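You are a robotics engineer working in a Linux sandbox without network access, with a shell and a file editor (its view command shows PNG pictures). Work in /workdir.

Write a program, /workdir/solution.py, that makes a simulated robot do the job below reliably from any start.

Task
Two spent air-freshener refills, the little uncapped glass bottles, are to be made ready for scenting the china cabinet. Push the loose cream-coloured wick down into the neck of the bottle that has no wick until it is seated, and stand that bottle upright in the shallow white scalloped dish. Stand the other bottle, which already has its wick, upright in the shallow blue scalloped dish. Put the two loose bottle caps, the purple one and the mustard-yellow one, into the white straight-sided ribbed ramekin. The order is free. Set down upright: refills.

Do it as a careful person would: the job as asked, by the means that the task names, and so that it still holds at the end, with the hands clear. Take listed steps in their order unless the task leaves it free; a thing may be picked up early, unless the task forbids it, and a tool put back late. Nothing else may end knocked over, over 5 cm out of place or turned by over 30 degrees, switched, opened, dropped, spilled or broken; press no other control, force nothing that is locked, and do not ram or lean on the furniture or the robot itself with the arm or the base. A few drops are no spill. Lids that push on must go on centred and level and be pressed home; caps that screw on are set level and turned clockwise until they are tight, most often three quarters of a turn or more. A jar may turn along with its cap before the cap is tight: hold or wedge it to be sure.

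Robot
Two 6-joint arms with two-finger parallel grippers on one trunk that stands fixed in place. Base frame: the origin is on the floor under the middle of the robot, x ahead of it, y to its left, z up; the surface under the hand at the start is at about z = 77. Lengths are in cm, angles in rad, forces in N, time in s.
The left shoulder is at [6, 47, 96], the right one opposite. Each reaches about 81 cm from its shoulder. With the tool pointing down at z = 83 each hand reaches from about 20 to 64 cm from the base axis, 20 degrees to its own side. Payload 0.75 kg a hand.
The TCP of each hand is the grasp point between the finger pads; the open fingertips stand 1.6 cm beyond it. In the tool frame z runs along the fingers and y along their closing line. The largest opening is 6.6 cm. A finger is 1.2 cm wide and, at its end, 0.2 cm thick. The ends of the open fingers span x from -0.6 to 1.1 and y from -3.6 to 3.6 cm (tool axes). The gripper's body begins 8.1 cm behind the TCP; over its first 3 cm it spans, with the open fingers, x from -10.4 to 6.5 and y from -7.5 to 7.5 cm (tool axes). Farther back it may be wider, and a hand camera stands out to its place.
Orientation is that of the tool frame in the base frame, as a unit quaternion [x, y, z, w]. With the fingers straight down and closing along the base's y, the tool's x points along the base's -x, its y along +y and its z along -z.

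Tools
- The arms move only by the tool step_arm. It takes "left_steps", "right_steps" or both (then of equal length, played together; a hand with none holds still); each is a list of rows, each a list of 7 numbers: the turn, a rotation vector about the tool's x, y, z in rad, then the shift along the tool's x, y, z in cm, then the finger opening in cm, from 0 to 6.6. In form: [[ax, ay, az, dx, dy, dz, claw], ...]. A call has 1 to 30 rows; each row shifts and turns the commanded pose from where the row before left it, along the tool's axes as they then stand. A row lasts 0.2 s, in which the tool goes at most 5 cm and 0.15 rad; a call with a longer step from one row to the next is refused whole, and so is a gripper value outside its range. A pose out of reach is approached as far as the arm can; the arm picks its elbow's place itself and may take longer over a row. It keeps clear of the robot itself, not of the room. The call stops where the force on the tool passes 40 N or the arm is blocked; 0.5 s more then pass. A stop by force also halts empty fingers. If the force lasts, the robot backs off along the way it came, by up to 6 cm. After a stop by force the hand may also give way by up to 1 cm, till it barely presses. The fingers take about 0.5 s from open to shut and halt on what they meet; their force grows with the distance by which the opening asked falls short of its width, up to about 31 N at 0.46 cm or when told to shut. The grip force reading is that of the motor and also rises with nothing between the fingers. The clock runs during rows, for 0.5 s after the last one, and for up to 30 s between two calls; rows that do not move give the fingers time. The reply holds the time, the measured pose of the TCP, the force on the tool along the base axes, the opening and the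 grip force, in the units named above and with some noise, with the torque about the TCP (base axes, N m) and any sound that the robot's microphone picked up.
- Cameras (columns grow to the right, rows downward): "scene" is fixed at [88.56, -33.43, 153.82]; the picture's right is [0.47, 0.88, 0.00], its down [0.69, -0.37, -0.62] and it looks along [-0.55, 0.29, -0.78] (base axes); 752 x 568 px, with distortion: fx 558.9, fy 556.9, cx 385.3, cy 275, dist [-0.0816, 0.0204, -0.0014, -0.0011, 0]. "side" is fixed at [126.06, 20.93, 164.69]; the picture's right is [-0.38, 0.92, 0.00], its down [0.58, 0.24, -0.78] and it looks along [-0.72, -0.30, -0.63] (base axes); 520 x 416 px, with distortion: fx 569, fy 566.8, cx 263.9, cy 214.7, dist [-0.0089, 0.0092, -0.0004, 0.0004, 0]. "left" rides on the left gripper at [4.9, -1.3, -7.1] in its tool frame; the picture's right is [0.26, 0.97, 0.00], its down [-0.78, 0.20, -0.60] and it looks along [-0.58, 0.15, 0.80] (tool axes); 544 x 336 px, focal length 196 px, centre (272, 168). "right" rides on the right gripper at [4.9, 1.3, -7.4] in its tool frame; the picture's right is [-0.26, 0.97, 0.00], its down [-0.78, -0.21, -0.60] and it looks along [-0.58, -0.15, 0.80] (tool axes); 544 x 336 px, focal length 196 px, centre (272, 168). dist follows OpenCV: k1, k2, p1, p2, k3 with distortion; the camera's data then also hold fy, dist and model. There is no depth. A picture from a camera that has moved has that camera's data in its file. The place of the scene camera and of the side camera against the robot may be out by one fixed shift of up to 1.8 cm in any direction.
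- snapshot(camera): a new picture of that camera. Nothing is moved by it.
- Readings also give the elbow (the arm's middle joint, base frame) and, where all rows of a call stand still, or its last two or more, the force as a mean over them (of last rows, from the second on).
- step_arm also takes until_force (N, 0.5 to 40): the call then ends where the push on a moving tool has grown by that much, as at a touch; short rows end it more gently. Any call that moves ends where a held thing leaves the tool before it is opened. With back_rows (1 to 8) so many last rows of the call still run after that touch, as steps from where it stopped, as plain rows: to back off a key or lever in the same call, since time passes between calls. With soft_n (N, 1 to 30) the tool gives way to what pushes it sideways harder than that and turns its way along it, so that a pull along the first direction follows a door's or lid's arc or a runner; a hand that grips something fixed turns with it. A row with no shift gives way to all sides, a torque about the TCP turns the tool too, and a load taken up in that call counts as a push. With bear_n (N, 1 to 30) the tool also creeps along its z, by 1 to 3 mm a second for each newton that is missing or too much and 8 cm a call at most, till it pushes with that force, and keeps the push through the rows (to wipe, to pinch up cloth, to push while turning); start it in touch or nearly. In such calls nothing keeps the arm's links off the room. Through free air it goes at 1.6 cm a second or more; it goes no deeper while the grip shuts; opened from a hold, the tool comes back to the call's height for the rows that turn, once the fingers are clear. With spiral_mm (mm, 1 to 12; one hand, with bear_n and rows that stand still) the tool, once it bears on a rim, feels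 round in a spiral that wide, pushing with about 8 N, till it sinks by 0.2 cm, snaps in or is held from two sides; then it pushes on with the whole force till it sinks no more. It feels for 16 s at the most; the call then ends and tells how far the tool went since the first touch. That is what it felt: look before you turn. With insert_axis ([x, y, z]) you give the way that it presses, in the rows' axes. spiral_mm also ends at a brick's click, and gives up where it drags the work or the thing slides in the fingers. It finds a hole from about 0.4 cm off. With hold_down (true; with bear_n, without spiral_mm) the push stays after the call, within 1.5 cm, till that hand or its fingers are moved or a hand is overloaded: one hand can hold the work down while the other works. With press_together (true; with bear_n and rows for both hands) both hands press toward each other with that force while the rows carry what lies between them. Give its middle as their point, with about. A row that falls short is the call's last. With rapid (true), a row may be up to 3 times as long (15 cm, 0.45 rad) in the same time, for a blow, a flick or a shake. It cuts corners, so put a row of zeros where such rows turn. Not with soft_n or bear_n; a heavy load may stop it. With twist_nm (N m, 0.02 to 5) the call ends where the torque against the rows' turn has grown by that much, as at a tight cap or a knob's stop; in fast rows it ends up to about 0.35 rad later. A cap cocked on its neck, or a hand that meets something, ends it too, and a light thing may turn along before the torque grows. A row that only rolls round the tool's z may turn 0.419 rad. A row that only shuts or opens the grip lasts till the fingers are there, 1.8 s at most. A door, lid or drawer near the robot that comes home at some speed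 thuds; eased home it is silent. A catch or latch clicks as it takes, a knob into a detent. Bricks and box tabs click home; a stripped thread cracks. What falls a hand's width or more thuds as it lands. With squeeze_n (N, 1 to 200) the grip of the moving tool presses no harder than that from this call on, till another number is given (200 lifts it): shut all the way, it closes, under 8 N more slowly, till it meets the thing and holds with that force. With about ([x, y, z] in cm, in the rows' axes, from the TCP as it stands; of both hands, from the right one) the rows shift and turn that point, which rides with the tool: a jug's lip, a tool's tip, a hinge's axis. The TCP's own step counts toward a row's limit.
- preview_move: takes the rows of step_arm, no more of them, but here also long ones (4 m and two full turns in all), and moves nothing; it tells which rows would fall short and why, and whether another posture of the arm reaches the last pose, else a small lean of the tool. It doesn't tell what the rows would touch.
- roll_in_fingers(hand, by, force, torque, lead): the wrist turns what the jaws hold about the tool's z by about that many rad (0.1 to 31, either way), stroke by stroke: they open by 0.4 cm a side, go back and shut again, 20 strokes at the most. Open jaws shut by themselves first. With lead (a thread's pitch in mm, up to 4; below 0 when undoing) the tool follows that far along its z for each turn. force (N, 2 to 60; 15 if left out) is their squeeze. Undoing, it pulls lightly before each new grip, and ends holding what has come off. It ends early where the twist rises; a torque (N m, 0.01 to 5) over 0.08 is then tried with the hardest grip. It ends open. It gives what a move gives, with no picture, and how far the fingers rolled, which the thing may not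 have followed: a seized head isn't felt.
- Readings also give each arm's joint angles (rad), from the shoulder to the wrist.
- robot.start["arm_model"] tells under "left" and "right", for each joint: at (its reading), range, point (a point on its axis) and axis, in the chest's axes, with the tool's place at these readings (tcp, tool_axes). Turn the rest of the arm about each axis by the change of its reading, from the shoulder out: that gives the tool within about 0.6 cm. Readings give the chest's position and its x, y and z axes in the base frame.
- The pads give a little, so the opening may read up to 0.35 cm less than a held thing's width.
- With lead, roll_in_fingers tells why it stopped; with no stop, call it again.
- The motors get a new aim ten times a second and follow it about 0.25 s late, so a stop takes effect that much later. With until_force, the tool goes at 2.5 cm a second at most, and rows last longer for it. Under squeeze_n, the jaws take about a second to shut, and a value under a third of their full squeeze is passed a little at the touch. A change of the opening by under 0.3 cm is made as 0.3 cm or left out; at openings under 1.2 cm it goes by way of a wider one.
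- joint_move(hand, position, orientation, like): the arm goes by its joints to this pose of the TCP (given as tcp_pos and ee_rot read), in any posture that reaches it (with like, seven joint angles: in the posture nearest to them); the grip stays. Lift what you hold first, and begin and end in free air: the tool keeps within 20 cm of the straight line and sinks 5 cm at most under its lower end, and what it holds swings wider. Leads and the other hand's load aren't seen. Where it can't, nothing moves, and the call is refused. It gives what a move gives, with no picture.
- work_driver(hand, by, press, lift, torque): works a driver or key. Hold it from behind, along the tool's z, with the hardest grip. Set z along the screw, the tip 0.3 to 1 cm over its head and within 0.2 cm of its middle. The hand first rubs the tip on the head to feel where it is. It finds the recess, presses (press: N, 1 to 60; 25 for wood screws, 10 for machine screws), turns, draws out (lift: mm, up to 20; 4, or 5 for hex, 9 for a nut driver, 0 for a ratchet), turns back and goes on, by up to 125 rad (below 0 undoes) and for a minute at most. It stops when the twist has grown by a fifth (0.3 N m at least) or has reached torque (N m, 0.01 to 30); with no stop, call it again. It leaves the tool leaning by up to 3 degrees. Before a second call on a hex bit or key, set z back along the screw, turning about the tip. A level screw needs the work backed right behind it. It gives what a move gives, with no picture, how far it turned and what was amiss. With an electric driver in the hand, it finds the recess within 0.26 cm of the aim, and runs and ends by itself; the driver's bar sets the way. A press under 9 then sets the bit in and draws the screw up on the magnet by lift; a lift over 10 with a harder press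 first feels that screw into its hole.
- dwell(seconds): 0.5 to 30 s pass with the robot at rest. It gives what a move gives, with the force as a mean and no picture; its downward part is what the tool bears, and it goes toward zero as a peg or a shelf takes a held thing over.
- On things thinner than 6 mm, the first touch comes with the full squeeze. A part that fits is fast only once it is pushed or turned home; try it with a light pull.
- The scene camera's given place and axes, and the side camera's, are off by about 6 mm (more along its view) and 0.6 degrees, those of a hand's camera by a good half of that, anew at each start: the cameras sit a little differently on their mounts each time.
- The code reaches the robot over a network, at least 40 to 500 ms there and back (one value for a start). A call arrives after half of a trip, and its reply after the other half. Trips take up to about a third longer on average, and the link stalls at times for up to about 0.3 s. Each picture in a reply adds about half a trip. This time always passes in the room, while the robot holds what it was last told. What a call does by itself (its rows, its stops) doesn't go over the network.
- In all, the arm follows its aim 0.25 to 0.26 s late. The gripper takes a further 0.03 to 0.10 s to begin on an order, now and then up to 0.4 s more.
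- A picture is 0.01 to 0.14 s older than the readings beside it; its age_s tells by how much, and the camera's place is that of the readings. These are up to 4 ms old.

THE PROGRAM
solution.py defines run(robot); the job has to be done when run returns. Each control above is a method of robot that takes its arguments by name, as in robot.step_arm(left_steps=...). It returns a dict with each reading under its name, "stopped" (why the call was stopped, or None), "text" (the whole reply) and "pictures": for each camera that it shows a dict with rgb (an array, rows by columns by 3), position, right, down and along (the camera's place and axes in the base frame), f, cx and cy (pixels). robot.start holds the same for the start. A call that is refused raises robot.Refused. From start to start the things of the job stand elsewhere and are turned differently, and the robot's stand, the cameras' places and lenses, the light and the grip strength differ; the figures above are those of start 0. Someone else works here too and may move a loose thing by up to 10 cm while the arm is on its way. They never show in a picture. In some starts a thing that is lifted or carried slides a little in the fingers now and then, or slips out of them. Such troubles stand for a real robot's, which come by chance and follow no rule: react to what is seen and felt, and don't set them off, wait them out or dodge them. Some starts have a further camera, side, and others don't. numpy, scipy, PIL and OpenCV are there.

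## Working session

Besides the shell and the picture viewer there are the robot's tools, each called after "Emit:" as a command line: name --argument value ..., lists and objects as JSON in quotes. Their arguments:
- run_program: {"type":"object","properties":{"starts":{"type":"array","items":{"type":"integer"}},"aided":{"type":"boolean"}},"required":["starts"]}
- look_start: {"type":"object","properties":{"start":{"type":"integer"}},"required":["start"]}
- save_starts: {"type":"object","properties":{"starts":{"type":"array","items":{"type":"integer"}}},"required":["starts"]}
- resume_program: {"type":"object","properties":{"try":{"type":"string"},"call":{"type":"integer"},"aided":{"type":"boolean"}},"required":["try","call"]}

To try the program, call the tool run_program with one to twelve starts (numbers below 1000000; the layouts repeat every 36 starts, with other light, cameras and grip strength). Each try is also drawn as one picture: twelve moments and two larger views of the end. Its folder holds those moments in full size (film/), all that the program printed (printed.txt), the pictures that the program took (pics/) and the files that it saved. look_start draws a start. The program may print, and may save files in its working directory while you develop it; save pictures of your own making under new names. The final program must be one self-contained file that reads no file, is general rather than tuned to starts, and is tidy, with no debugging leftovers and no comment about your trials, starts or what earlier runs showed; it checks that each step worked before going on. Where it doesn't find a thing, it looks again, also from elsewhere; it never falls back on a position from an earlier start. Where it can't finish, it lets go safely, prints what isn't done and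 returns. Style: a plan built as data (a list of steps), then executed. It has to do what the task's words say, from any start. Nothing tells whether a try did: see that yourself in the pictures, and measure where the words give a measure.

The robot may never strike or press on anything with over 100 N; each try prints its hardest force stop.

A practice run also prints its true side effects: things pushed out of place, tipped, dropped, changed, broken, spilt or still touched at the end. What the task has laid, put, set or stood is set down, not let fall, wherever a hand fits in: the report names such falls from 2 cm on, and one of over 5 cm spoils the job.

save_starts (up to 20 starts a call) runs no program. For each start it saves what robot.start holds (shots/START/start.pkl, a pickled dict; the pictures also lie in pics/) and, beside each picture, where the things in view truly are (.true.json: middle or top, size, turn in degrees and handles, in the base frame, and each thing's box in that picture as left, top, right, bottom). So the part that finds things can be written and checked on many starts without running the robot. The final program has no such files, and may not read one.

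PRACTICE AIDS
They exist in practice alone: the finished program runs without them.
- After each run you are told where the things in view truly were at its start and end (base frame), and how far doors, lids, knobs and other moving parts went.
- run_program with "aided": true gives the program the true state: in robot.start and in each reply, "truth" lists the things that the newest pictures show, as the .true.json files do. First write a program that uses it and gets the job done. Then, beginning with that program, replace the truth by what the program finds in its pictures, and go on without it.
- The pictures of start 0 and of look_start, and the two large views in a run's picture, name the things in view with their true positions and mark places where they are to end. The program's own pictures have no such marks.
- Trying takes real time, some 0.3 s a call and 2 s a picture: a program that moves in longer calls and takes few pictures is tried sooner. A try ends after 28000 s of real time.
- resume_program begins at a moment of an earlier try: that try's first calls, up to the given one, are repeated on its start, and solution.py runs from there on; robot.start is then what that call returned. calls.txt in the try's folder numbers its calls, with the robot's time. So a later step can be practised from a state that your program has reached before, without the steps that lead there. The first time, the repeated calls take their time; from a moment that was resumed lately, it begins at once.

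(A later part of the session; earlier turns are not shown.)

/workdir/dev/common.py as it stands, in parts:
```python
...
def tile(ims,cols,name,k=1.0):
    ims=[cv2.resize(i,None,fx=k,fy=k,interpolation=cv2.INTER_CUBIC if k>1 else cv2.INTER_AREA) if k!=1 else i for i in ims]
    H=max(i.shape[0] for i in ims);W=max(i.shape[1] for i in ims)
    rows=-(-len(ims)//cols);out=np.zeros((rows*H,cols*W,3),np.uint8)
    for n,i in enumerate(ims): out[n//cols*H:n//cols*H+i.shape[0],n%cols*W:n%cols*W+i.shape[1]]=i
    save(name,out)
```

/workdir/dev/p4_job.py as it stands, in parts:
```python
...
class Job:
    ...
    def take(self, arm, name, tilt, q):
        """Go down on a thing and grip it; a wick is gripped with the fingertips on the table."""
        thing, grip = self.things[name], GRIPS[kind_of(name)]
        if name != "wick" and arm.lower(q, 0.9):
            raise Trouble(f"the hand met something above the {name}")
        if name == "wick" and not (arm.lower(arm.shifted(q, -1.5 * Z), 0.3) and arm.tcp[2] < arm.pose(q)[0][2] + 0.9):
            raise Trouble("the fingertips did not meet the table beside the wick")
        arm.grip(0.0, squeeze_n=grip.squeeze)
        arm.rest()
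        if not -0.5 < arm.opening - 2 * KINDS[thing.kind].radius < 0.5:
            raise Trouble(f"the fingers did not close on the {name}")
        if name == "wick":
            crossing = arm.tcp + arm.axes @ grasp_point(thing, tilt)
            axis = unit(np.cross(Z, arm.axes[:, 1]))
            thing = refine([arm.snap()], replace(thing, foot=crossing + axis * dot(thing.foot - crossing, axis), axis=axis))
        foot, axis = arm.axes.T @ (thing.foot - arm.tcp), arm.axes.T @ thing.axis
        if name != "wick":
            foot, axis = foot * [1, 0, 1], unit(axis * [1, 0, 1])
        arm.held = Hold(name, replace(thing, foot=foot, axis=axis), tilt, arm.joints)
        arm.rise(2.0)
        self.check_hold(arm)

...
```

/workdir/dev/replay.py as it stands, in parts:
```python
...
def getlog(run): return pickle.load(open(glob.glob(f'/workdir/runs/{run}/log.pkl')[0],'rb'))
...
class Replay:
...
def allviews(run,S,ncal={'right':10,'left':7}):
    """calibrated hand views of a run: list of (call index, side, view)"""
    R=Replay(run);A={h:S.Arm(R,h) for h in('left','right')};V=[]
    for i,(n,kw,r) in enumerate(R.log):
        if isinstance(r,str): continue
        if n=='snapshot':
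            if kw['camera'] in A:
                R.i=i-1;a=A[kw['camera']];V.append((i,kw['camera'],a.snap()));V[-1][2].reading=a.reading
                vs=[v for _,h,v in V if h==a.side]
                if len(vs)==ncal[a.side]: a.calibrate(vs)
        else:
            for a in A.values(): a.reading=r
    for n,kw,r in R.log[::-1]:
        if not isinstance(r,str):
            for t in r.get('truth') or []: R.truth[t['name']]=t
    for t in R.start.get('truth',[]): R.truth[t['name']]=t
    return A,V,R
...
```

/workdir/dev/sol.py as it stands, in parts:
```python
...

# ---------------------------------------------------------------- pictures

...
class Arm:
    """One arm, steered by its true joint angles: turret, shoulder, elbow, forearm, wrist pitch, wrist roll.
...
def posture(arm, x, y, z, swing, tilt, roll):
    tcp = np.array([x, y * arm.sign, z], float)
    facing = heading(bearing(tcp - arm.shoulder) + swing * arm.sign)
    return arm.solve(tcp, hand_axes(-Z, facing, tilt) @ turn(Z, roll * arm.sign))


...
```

```bash
cd /workdir/dev; cat > pics.py <<'E'
from replay import *
import cv2
run=sys.argv[1]; lo,hi=int(sys.argv[2]),int(sys.argv[3]); k=float(sys.argv[4]) if len(sys.argv)>4 else 0.8
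st,log=getlog(run); ims=[]
for c in range(lo,min(hi,len(log))):
    if log[c][0]=='snapshot':
        im=np.ascontiguousarray(list(log[c][2]['pictures'].values())[0]['rgb'][::-1,::-1]); cv2.putText(im,str(c),(3,20),0,.7,(0,255,0),2); ims.append(im)
tile(ims[:12],3 if len(ims)<10 else 4,'c.png',k)
E
python pics.py 011_start1 410 478 0.8; grep "truth vanilla wick" ../runs/011_start1/notes.txt | head -30
```

```text
435       truth vanilla wick [33.5, -20.0, 78.8] 90
436       truth vanilla wick [56.6, -31.1, 85.8] 43
437       truth vanilla wick [56.2, -31.7, 80.2] 138
440       truth vanilla wick [47.7, -30.8, 88.5] 139
443       truth vanilla wick [55.2, -38.3, 89.2] 110
446       truth vanilla wick [49.8, -33.7, 89.0] 113
449       truth vanilla wick [55.0, -35.1, 90.0] 104
452       truth vanilla wick [55.9, -34.4, 89.8] 104
453       truth vanilla wick [54.8, -33.0, 88.6] 104
454       truth vanilla wick [54.7, -33.0, 88.3] 104
458       truth vanilla wick [54.7, -32.9, 87.7] 104
464       truth vanilla wick [54.7, -32.9, 86.7] 105
474       truth vanilla wick [55.1, -33.0, 88.4] 104
475       truth vanilla wick [56.7, -34.2, 89.7] 104
478       truth vanilla wick [56.9, -34.5, 92.2] 104
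480       truth vanilla wick [35.8, -20.9, 95.8] 170
481       truth vanilla wick [33.8, -19.2, 82.1] 166
482       truth vanilla wick [33.8, -19.3, 81.6] 166
483       truth vanilla wick [33.8, -19.3, 81.2] 166
486       truth vanilla wick [33.8, -15.7, 77.3] 90
570       truth vanilla wick [33.7, -15.7, 79.0] 90
571       truth vanilla wick [50.3, -28.1, 93.0] 41
572       truth vanilla wick [56.1, -32.0, 81.1] 137
573       truth vanilla wick [55.8, -32.1, 80.5] 138
575       truth vanilla wick [47.7, -31.2, 89.7] 138
578       truth vanilla wick [55.4, -38.7, 88.3] 108
581       truth vanilla wick [49.9, -34.2, 88.4] 111
584       truth vanilla wick [55.2, -35.6, 89.1] 103
587       truth vanilla wick [55.6, -35.2, 88.8] 103
588       truth vanilla wick [54.7, -33.8, 87.6] 103
```

View /workdir/view/c.png

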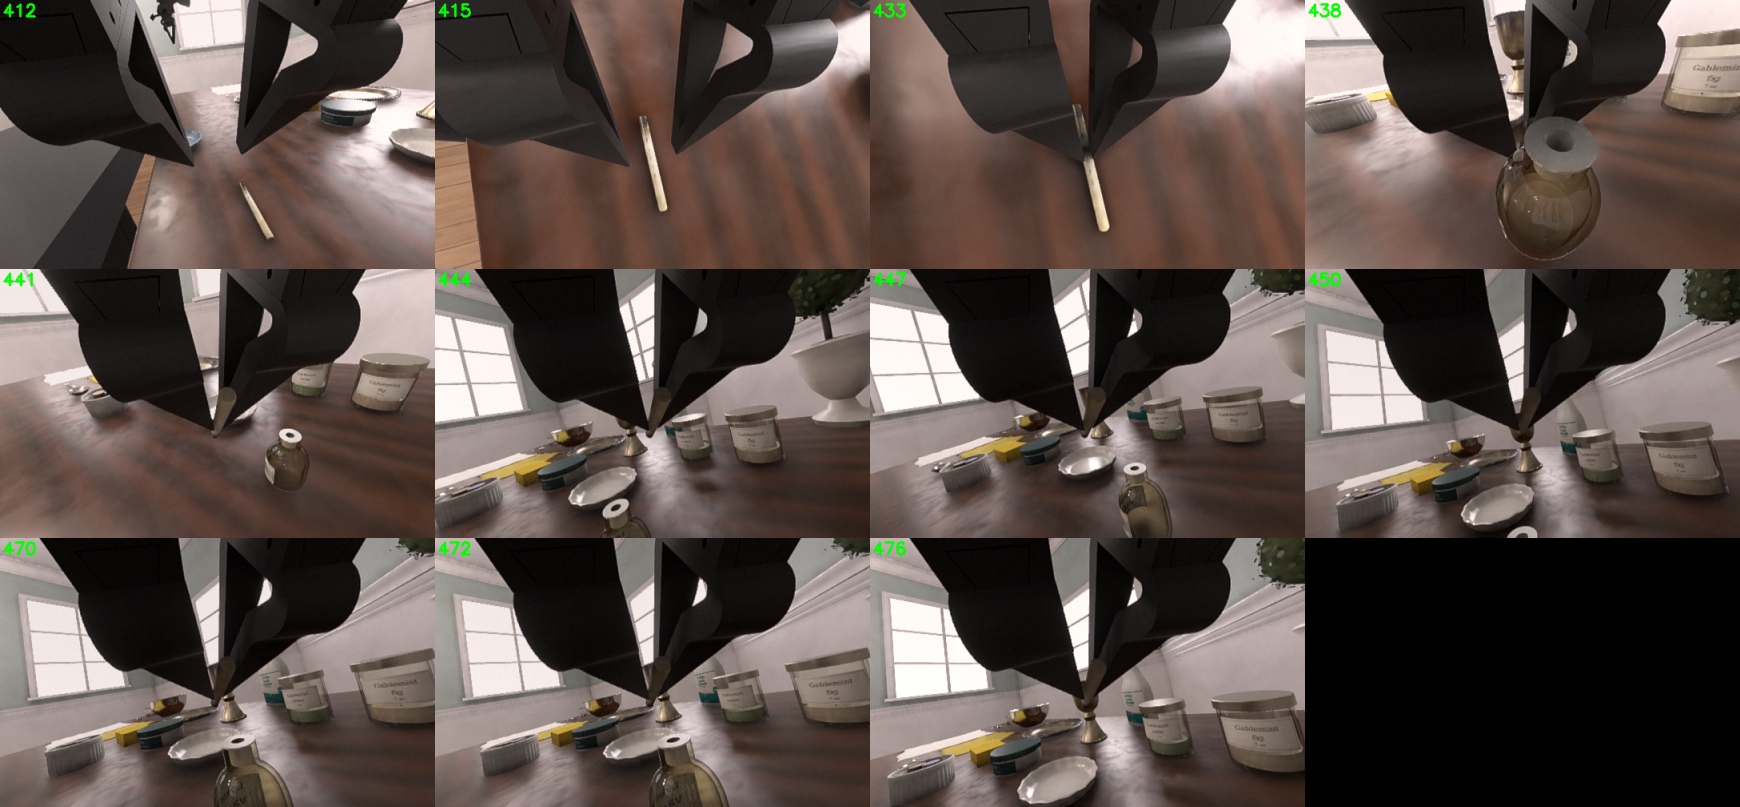

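```bash
cd /workdir/dev; sed -i 's/axis = unit(np.cross(Z, arm.axes\[:, 1\]))/axis = unit(np.cross(arm.axes[:, 1], Z))/' p4_job.py; cat > nv.sh <<'E'
#!/bin/bash
# compact view of a run's notes
grep -v "truth\|^      [a-z]" /workdir/runs/$1/notes.txt | sed -E 's/Way\(.*\) ([0-9inf])/\1/; s/<run_path>.//; s/ -> None//; s/(notice  -> True [a-z ]+): [a-z ]+/\1/' | awk -v a=${2:-0} -v b=${3:-9999} '$1>=a && $1<=b' | cut -c1-${4:-200}
E
chmod +x nv.sh; ./nv.sh 011_start20; echo; ./nv.sh 011_start14 0 700 150
```

```text
16   !! dwell ['stopped (right hand): the force on the tool passed its limit at 40 N (the readings are from after the stop); the commanded pose is now the measured on']
49 calibrate  [-0.   -0.05  0.33  2.78 -1.46  4.82] [-0.18 -0.12  0.31]
49 survey right unseen set()
49 best_way purple cap ramekin -> 3.32 right 0.7
53 notice  -> True purple cap[ 27.56 -20.38  77.08] sc 0.93
61 lower False r 34 left 0.12 xy [ 0.04 -0.01] Fz 5.3 short 3 1 10 12
64 take  purple cap op 2.41 foot [2.17 0.   2.65] q [ 0.55  0.21  2.44  1.39  0.62 -2.32]
68 notice  -> True ramekin[51.06  5.98 76.72] sc 0.94
84 lower True r 71 left 1.58 xy [-0.08  0.07] Fz 8.6 short -45 -32 -39 -41 -64 -55 -39 -47 -51 -42 -36 -27 -31 2 41
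88 let_go  
92 notice  -> True purple cap[51.87  7.25 77.72] sc 0.74
92 best_way yellow cap ramekin -> 14.75 right 0.55
92 best_way yellow cap [36.   -2.   76.88] -> 0.22 right 0.15
96 notice  -> True yellow cap[ 44.05 -31.89  76.86] sc 0.94
104 lower False r 41 left -0.02 xy [ 0.03 -0.16] Fz 7.1 short -7 -6 -1 -2
107 take  yellow cap op 2.38 foot [0.4  0.   3.17] q [ 0.37  0.35  1.96 -0.    0.69  0.  ]
122 lower True r 54 left 1.53 xy [-0.04  0.16] Fz 10.0 short -11 -15 -12 -15 -12 -24 -16 -16 -10 -17 -14 -12 1 40
126 let_go  
130 notice  -> True yellow cap[36.01 -1.58 76.88] sc 0.91
130 best_way yellow cap ramekin -> 4.93 left 0.35
179 calibrate  [ 0.   -0.37 -0.14  1.08 -1.65  2.23] [ 0.21 -0.2  -0.18]
179 survey left unseen set()
183 notice  -> True yellow cap[37.34 -2.07 77.23] sc 0.91
191 lower False r 58 left -0.13 xy [-0.09  0.04] Fz 5.1 short -23 -14 -9 -13
194 take  yellow cap op 2.41 foot [0.9  0.   2.96] q [-1.    0.73  1.3  -0.01  0.77  0.  ]
197 notice  -> True ramekin[52.14  5.29 77.37] sc 0.89
209 lower True r 62 left 2.14 xy [0.32 0.13] Fz 9.7 short -47 -22 -42 -24 -43 -44 -47 -40 -34 -17 16
213 let_go  
217 notice  -> True yellow cap[51.28  3.93 78.37] sc 0.52
217 best_way wicked bottle blue dish -> 2.22 left 0.85
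221 notice  -> True wicked bottle[ 43.16 -21.75  76.91] sc 0.78 proud
221 MAKE SAFE Trouble: the left hand cannot get at the wicked bottle
277 survey right unseen set()
277 best_way wicked bottle blue dish -> 1.27 right 0.35
281 notice  -> True wicked bottle[ 40.63 -13.37  76.89] sc 0.75 proud
294 lower False r 48 left -0.09 xy [-0.02  0.02] Fz 6.4 short 3 -9 -3 -4 5 -7 10 -6 -9
297 take  wicked bottle op 4.00 foot [1.07 0.   2.7 ] q [ 0.86  0.5   1.75 -0.36  0.65  0.95]
300 notice  -> True blue dish[32.28 12.19 76.96] sc 0.96
313 lower True r 65 left 1.48 xy [0.04 0.05] Fz 8.9 short -48 -40 -35 -27 -36 -51 -40 -40 -37 -40 -10 30
317 let_go  
321 notice  -> True wicked bottle[32.46 12.44 77.36] sc 0.63 proud
325 notice  -> True wick[ 33.83 -23.45  77.39][-0.01  1.    0.  ] sc 1.00
342 lower True r 40 left 1.19 xy [ 0.11 -0.04] Fz 14.4 short -9 -7 0 -3 -1 -14 -14 -14 -20 -13 -17 7 35
347 take  wick op 0.48 foot [ 3.62 -0.3   3.67] q [ 0.96  0.71  1.5  -0.3   1.38 -0.51]
351 notice  -> True bare bottle[ 51.06 -30.04  76.72] sc 0.62
358 wick_slide  -> -0.82 
360 REFUSED joint_move it found no way there; nothing moved
360 aim TROUBLE the right arm was stopped: it found no way there; nothing moved
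360 MAKE SAFE Trouble: the right arm was stopped: it found no way there; nothing moved
367 lower True r 40 left 4.35 xy [ 0.03 -0.01] Fz 15.3 short -8 -17 3 42
368   !! step_arm ['heard: thud']
371 let_go  
377 wall 866 from 5197

49 calibrate  [-0.   -0.1  -0.02  0.93  2.49  0.71] [ 0.05 -0.03 -0.29]
49 survey right unseen set()
49 best_way purple cap ramekin -> 15.36 right 0.85
49 best_way purple cap [41.   -4.   77.14] -> 0.36 right 0.15
53 notice  -> True purple cap[ 31.44 -21.92  77.19] sc 0.89
59 notice  -> True purple cap[ 30.71 -12.72  77.19] sc 0.97
62 notice  -> True purple cap[ 30.73 -12.73  77.19] sc 0.90
70 lower False r 42 left -0.02 xy [-0.04 -0.02] Fz 5.6 short -5 12 2 -2
73 take  purple cap op 2.39 foot [ 0.36 -0.    3.22] q [ 0.95  0.38  1.9  -0.    0.72  0.01]
87 lower True r 56 left 1.51 xy [ 0.27 -0.06] Fz 13.0 short -22 -19 -1 -22 -16 -1 -7 -21 -18 -8 -15 1 36
91 let_go  
95 notice  -> True purple cap[41.21 -3.97 77.14] sc 0.87
95 best_way purple cap ramekin -> 3.00 left 0.55
144 calibrate  [-0.   -0.14 -0.03  3.27  0.42  1.72] [-0.18 -0.17 -0.04]
144 survey left unseen set()
148 notice  -> True purple cap[43.01 -3.34 77.32] sc 0.95
156 lower False r 62 left -0.50 xy [-0.16  0.32] Fz 4.1 short -29 -54 -59 -50
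159 take  purple cap op 2.42 foot [1.   0.   2.36] q [-0.83  0.85  1.11 -0.48  0.8   0.98]
162 notice  -> True ramekin[57.87  4.68 77.31] sc 0.99
175 lower True r 67 left 1.94 xy [-0.27 -0.14] Fz 8.1 short -45 -83 -74 -79 -72 -54 -56 -57 -50 -19 11 34
179 let_go  
183 notice  -> True purple cap[58.87  5.61 78.31] sc 0.73
183 best_way yellow cap ramekin -> 16.45 right 1.0
183 best_way yellow cap [42.   -5.   77.36] -> 1.29 right 0.35
232 survey right unseen set()
236 notice  -> True yellow cap[ 64.71 -27.84  77.34] sc 0.93
244 lower False r 62 left -0.23 xy [-0.06 -0.17] Fz 4.6 short -64 -43 -23 -23
247 take  yellow cap op 2.42 foot [0.78 0.   2.84] q [0.31 0.86 1.04 0.   0.89 0.01]
260 lower True r 55 left 1.43 xy [ 0.07 -0.08] Fz 8.1 short -46 -41 -40 -28 -7 -17 -2 -3 -9 -15 -14 24
264 let_go  
268 notice  -> True yellow cap[42.05 -4.93 77.36] sc 0.93
268 best_way yellow cap ramekin -> 15.59 left 0.55
317 survey left unseen set()
321 notice  -> True yellow cap[43.9  -4.31 77.34] sc 0.93
329 lower False r 64 left -0.22 xy [-0.05  0.22] Fz 4.7 short -35 -44 -30 -22
332 take  yellow cap op 2.42 foot [ 1.39 -0.    2.51] q [-1.04  0.9   1.    0.46  0.86 -0.95]
332 MAKE SAFE Trouble: the left hand cannot get the yellow cap to its place
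349 lower True r 63 left 1.47 xy [0.16 0.2 ] Fz 10.2 short -49 -62 -60 -66 -47 -60 -82 -78 -46 -5 29
353 let_go  
405 survey right unseen set()
405 best_way yellow cap ramekin -> 15.65 left 0.55
454 survey left unseen set()
458 notice  -> True yellow cap[44.28 -3.92 77.3 ] sc 0.93
466 lower False r 64 left -0.38 xy [0.03 0.04] Fz 4.5 short -40 -21 -38 -38
469 take  yellow cap op 2.42 foot [ 1.43 -0.    2.41] q [-1.03  0.9   1.01  0.46  0.85 -0.95]
472 notice  -> True ramekin[57.83  5.41 77.3 ] sc 0.86
485 lower True r 65 left 2.27 xy [ 0.16 -0.26] Fz 9.1 short -47 -61 -36 -41 -51 -36 -44 -45 -42 -16 14 39
489 let_go  
493 notice  -> True yellow cap[58.78  4.8  79.55][-0.92  0.4   0.  ] sc 0.49
493 best_way wicked bottle blue dish -> 1.03 right 0.15
542 survey right unseen set()
546 notice  -> True wicked bottle[ 44.93 -13.71  77.17] sc 0.75 proud
559 lower False r 51 left -0.06 xy [-0.    0.06] Fz 6.7 short -37 -6 -19 -4 -4 -7 -12 -16 -6
562 take  wicked bottle op 3.90 foot [0.41 0.   2.82] q [ 0.71  0.63  1.48 -0.    0.9  -0.  ]
565 notice  -> True blue dish[30.04  0.93 77.04] sc 1.00
578 lower True r 54 left 1.58 xy [ 0.38 -0.04] Fz 13.1 short -23 -23 -53 -32 -32 -24 -25 -28 -36 -20 3 42
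582 let_go  
586 notice  -> True wicked bottle[30.5   1.12 77.44] sc 0.59 proud
590 notice  -> True wick[ 37.99 -23.86  77.66][-0.  1.  0.] sc 1.00
606 lower True r 43 left 1.11 xy [ 0.1  -0.25] Fz 14.6 short -28 -28 -28 -21 -24 -31 -22 -35 -39 -35 -8 21
611 take  wick op 0.47 foot [ 3.45 -0.27  3.56] q [ 0.88  0.77  1.37 -0.33  1.43 -0.57]
615 notice  -> True bare bottle[ 45.75 -25.26  77.04] sc 0.52
622 wick_slide  -> -0.96 
624 REFUSED joint_move it found no way there; nothing moved
624 aim TROUBLE the right arm was stopped: it found no way there; nothing moved
624 MAKE SAFE Trouble: the right arm was stopped: it found no way there; nothing moved
631 lower True r 43 left 4.50 xy [-0.16 -0.04] Fz 9.5 short -34 -20 18
635 let_go  
641 wall 1598 from 5216
```

```bash
cd /workdir/dev; python - <<'E'
from replay import *
import cv2
st,log=getlog('011_start20')
for c in range(10,21):
    n,kw,r=log[c]
    if n!='snapshot': print(c,n,len(kw.get('right_steps',[])),r['right_tcp_pos'],r['right_ft_force'],np.array(r['right_joint angles']),r['stopped'])
print(log[15][2]['text'][:900])
ims=[]
for c in (16,220):
    im=np.ascontiguousarray(list(log[c][2]['pictures'].values())[0]['rgb'][::-1,::-1]); ims.append(im)
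tile(ims,2,'c.png',1.3)
# does the hand sink with time?
for run in ('011_start20','011_start1'):
    st,log=getlog(run); last=None; out=[]
    for c,(n,kw,r) in enumerate(log):
        if isinstance(r,str) or n=='snapshot': continue
        if last is not None and 'squeeze_n' in kw:
            h='right' if 'right_steps' in kw else 'left'
            out.append('%d grip dz %.2f dwell dz %.2f'%(c,r[h+'_tcp_pos'][2]-last[h+'_tcp_pos'][2],log[c+1][2][h+'_tcp_pos'][2]-r[h+'_tcp_pos'][2]))
        last=r
    print(out)
E
grep -A9 "^179 survey" ../runs/011_start20/notes.txt; grep "truth" ../runs/011_start20/notes.txt | awk '$1>200 && $1<300'
```

```text
11 step_arm 20 [34.21, -3.89, 98.47] [3.0, 6.6, 6.9] [ 1.17  0.83  0.    0.62 -0.51  1.94 -1.15] None
12 dwell 0 [34.19, -3.92, 98.37] [1.8, 6.1, 6.5] [ 1.17  0.83  0.    0.63 -0.51  1.94 -1.15] None
14 step_arm 8 [40.26, -4.03, 100.55] [24.7, 30.7, 10.4] [ 0.87  0.76  0.    0.59  0.08  1.75 -1.21] None
15 dwell 0 [40.3, -3.94, 100.53] [11.6, 14.0, 8.3] [ 0.87  0.75  0.    0.59  0.09  1.75 -1.22] stopped (right hand): the force on the tool passed its limit at 40 N (the readings are from after the stop); the commanded pose is now the measured one
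17 step_arm 8 [46.23, -3.9, 97.36] [23.0, 21.5, 5.6] [ 0.76  0.73  0.    0.76  0.17  1.42 -0.66] None
18 dwell 0 [46.28, -3.91, 97.37] [23.6, 23.6, 6.2] [ 0.76  0.73  0.    0.76  0.17  1.42 -0.66] None
20 step_arm 8 [58.17, -17.95, 97.35] [-26.5, -15.4, -8.2] [ 0.52  0.71  0.    0.8  -0.02  1.35  0.  ] None
time: 27.8
left_tcp_pos: [29.65, 47.3, 105.06]
left_ee_rot: [0.0, 0.998, -0.01, 0.054]
left_ft_force: [0.0, -0.7, 0.0]
left_mean force: [4.25, 0.05, 0.03]
left_torque: [0.08, 0.12, 0.03]
left_opening: 6.61
left_grip_force: 0.1
left_joint angles: [-0.033, -0.476, 0.0, 2.063, 0.024, 1.449, -0.037]
left_elbow: [-2.51, 46.72, 125.4]
right_tcp_pos: [40.3, -3.94, 100.53]
right_ee_rot: [0.866, -0.497, -0.038, -0.03]
right_ft_force: [11.6, 14.0, 8.3]
right_mean force: [24.36, 29.79, 10.55]
right_torque: [-0.36, 0.29, 0.05]
right_opening: 6.61
right_grip_force: 0.1
right_joint angles: [0.867, 0.754, 0.0, 0.595, 0.087, 1.747, -1.215]
right_elbow: [22.1, -28.0, 113.81]
chest position: [0.01, 0.01, 96.0]
chest axes: [[1.0, 0.0, 0.0], [0.0, 1.0, 0.0], [0.0, 0.0, 1.0]]
stops so far: 1, the hardest at 40 N
stopped (right hand): the force on the tool passed its limit at 40 N (the readings are from after
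['61 grip dz -0.09 dwell dz 0.00', '104 grip dz -0.18 dwell dz 0.00', '191 grip dz -0.18 dwell dz 0.00', '294 grip dz -0.10 dwell dz 0.00', '342 grip dz -0.01 dwell dz 0.00']
['110 grip dz -0.67 dwell dz 0.02', '200 grip dz -0.25 dwell dz 0.00', '286 grip dz -0.27 dwell dz 0.00', '381 grip dz -0.13 dwell dz 0.00', '430 grip dz 0.01 dwell dz 0.00', '565 grip dz -0.01 dwell dz -0.01']
179 survey left -> None unseen set()
      white dish: white dish[ 59.18 -16.11  77.41] sc 0.99
      blue dish: blue dish[33.53 11.59 77.12] sc 1.00
      ramekin: ramekin[52.13  5.38 77.37] sc 0.83
      purple cap: purple cap[53.28  6.83 78.39] sc 0.68
      yellow cap: yellow cap[37.45 -2.02 77.23] sc 0.94
      bare bottle: bottle[ 41.93 -13.76  77.32] sc 0.71
      wicked bottle: bottle[ 40.72 -13.29  76.91] sc 0.79 proud
      wick: wick[ 34.9  -24.34  77.66][0. 1. 0.] sc 0.99
183 notice  -> True yellow cap: yellow cap[37.34 -2.07 77.23] sc 0.91
201       truth vanilla refill cap [50.2, 3.9, 83.3] 0
203       truth vanilla refill cap [50.2, 3.9, 82.5] 0
204       truth vanilla refill cap [50.3, 3.9, 82.1] 0
205       truth vanilla refill cap [50.3, 3.9, 81.7] 1
206       truth vanilla refill cap [50.3, 3.9, 81.4] 0
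207       truth vanilla refill cap [50.3, 3.9, 81.0] 0
208       truth vanilla refill cap [50.5, 3.9, 80.8] 0
210       truth lavender refill cap [52.7, 5.9, 79.8] 0
210       truth ramekin [51.1, 4.7, 79.3] 0
210       truth vanilla refill cap [50.6, 3.9, 79.8] 0
211       truth lavender refill cap [52.5, 5.6, 79.8] 0
211       truth ramekin [51.0, 4.3, 79.3] 0
211       truth vanilla refill cap [50.5, 3.6, 79.8] 0
297       truth lavender refill bottle [41.0, -14.0, 82.0] 0
298       truth lavender refill bottle [32.7, 11.4, 84.6] 0
```

View /workdir/view/c.png

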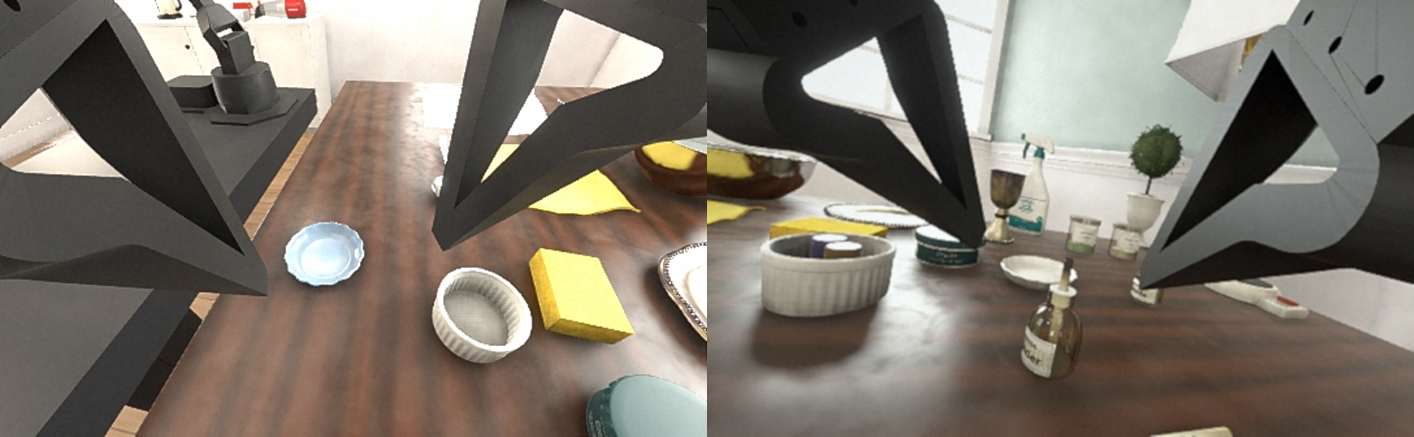

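```bash
cd /workdir/dev; python - <<'E'
from replay import *
import sol as S
D=[]
for run in ['011_start%d'%i for i in (1,5,2,9,14,20)]:
    st,log=getlog(run)
    for c,(n,kw,r) in enumerate(log):
        if isinstance(r,str) or n=='snapshot': continue
        for h in ('left','right'):
            if h+'_steps' in kw or kw.get('hand')==h: q=r[h+'_joint angles']; D.append((q[3],abs(q[5]),np.linalg.norm(r[h+'_ft_force'])))
    del log
D=np.array(D)
for lo,hi in ((.4,.65),(.65,.75),(.75,.85),(.85,1),(1,1.2),(1.2,1.6),(1.6,2.2),(2.2,2.6),(2.6,3)):
    m=(D[:,0]>lo)&(D[:,0]<=hi); print(lo,hi,m.sum(),np.percentile(D[m,2],[50,90,100]) if m.any() else '')
for lo,hi in ((0,.15),(.15,.25),(.25,.35),(.35,.5),(.5,.7)):
    m=(D[:,1]>lo)&(D[:,1]<=hi)&(D[:,0]>1); print('wrist',lo,hi,m.sum(),np.percentile(D[m,2],[50,90,100]) if m.any() else '')
R=Replay('011_start20'); a=S.Arm(R,'right')
for v in S.VANTAGES: print(v,S.posture(a,*v))
E
./nv.sh 011_start2 0 700 130 | grep -v "lower\|let_go" | tail -32;  ./nv.sh 011_start9 0 700 130 | grep  "best_way\|take\|SAFE"
```

```text
0.4 0.65 70 [22.71 38.28 40.75]
0.65 0.75 87 [ 8.91 31.47 38.95]
0.75 0.85 208 [23.41 33.67 37.2 ]
0.85 1 125 [10.05 28.84 31.4 ]
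1 1.2 189 [ 8.83 24.7  28.75]
1.2 1.6 559 [ 8.64 20.69 26.67]
1.6 2.2 555 [ 8.67 15.27 33.82]
2.2 2.6 231 [10.85 15.27 16.38]
2.6 3 98 [14.22 17.14 19.08]
wrist 0 0.15 13 [14.97 15.79 16.2 ]
wrist 0.15 0.25 89 [14.13 15.63 17.09]
wrist 0.25 0.35 66 [13.51 16.47 22.69]
wrist 0.35 0.5 5 [ 6.96 10.9  12.38]
wrist 0.5 0.7 244 [ 8.29 16.55 33.82]
(40, -32, 103, -0.6, -0.55, 0) [0.29 0.36 1.27 0.26 1.99 0.52]
(34, -18, 98, -0.6, -0.55, 0) [0.68 0.5  1.22 0.26 1.91 0.51]
(28, -4, 98, -0.6, -0.3, 0) [1.04 0.67 0.86 0.16 1.87 0.56]
(34, -4, 98, 1.2, -0.55, 0) [ 1.17  0.83  0.64 -0.5   1.94 -1.14]
(40, -4, 100, 1.2, 0.1, 0) [ 0.87  0.74  0.63  0.1   1.73 -1.22]
(46, -4, 98, 0.6, 0.3, 0) [ 0.76  0.71  0.79  0.19  1.41 -0.67]
(58, -18, 98, 0, 0.3, 0) [0.51 0.69 0.82 0.   1.33 0.  ]
(46, -18, 98, -0.6, -0.3, 0) [0.57 0.73 0.74 0.16 1.92 0.57]
(58, -20, 98, -0.6, 0.3, 0) [ 0.54  0.7   0.8  -0.19  1.4   0.67]
(36, -24, 96, -0.2, 1.2, 0.5) [ 0.84 -0.16  2.62  0.67 -0.6   0.07]
(36, -36, 95, 0.1, 1.25, 0) [ 0.21 -0.3   2.86 -0.37 -0.7   0.21]
(44, -38, 97, 0.6, 0.3, 0) [ 0.14  0.    1.91  0.23  1.01 -0.8 ]
(52, -32, 98, 1.2, -0.3, 0) [ 0.42  0.55  1.06 -0.27  1.67 -1.1 ]
(46, -32, 98, 1.2, -0.55, 0) [ 0.57  0.44  1.33 -0.46  1.69 -0.98]
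224 notice  -> True yellow cap[30.04 -7.39 76.94] sc 0.93
224 best_way yellow cap ramekin -> 15.02 left 0.55
273 survey left unseen set()
277 notice  -> True yellow cap[29.56 -6.54 77.07] sc 0.93
289 take  yellow cap op 2.41 foot [ 1.58 -0.    2.76] q [-1.3   0.76  1.3   0.6   0.81 -1.26]
292 notice  -> True ramekin[57.82 10.09 76.87] sc 0.97
313 notice  -> True yellow cap[60.73  9.33 79.12][-0.53  0.85  0.  ] sc 0.56
313 best_way wicked bottle blue dish -> 1.03 right 0.15
362 survey right unseen set()
366 notice  -> True wicked bottle[ 46.82 -14.92  77.31] sc 0.80 proud
382 take  wicked bottle op 3.87 foot [0.38 0.   2.97] q [0.66 0.64 1.43 0.   0.92 0.  ]
385 notice  -> True blue dish[38.74 -0.43 77.26] sc 1.00
406 notice  -> True wicked bottle[38.96 -0.35 77.66] sc 0.62 proud
410 notice  -> True wick[ 39.68 -24.66  77.69][0.01 1.   0.  ] sc 1.00
432 take  wick op 0.49 foot [ 3.85 -0.06  3.78] q [ 0.84  0.78  1.33 -0.33  1.45 -0.6 ]
436 notice  -> True bare bottle[ 40.35 -37.57  77.06] sc 0.73
442 wick_slide  -> -2.34 
448 notice  -> False bare bottle: bottle[ 40.35 -37.57  77.06] sc 0.73
451 notice  -> True bare bottle[ 41.99 -38.53  77.06] sc 0.99
457 wick_slide  -> -0.36 
457 aim  -> [-0.17  0.01  2.57 -1.26 -0.75  0.63] bottle[ 42.22 -38.41  77.14] sc 0.81
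481 dab  -> False [-1.24 -0.32  0.  ] MISS -1.16 0.54 offset 0.00 0.00 model -0.12 0.29 z -1.24 bottle [ 42.8  -37.86  77.14] true
483 wick_slide  -> 0.20 
508 dab TROUBLE the bare bottle is no longer under the wick
508 thread TROUBLE the bare bottle is no longer under the wick
508 MAKE SAFE Trouble: the bare bottle is no longer under the wick
518   !! step_arm ['heard: thud']
575 survey right unseen {'ramekin'}
624 survey left unseen set()
624 best_way bare bottle [ 52.5  -25.94  77.12] -> inf None None
624 MAKE SAFE Trouble: neither hand can get the bare bottle to its place
630 wall 1423 from 5198
49 best_way purple cap ramekin -> 15.34 right 0.85
65 take  purple cap op 2.24 foot [ 2.55 -0.    2.06] q [ 1.25  0.52  1.94 -1.4   0.7   2.16]
92 best_way yellow cap ramekin -> 15.51 right 1.0
92 best_way yellow cap [36.   -2.   77.35] -> 0.01 right 0.15
107 take  yellow cap op 2.42 foot [0.48 0.   2.96] q [ 0.14  0.75  1.22 -0.01  1.02  0.  ]
128 best_way yellow cap ramekin -> 15.47 right 1.0
143 take  yellow cap op 2.09 foot [2.85 0.   1.68] q [ 0.72  0.68  1.71  1.51  0.79 -2.21]
167 best_way yellow cap ramekin -> inf None None
167 best_way yellow cap [81.6   6.98 77.37] -> inf None None
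167 MAKE SAFE Trouble: neither hand can get the yellow cap to its place
270 best_way wicked bottle blue dish -> 2.13 right 0.55
339 take  wicked bottle op 3.85 foot [1.47 0.   2.34] q [ 0.81  0.58  1.66 -0.72  0.67  1.43]
387 take  wick op 0.48 foot [3.45 0.24 3.58] q [ 0.83  0.79  1.32 -0.34  1.45 -0.6 ]
478 MAKE SAFE Trouble: the bare bottle is no longer under the wick
```

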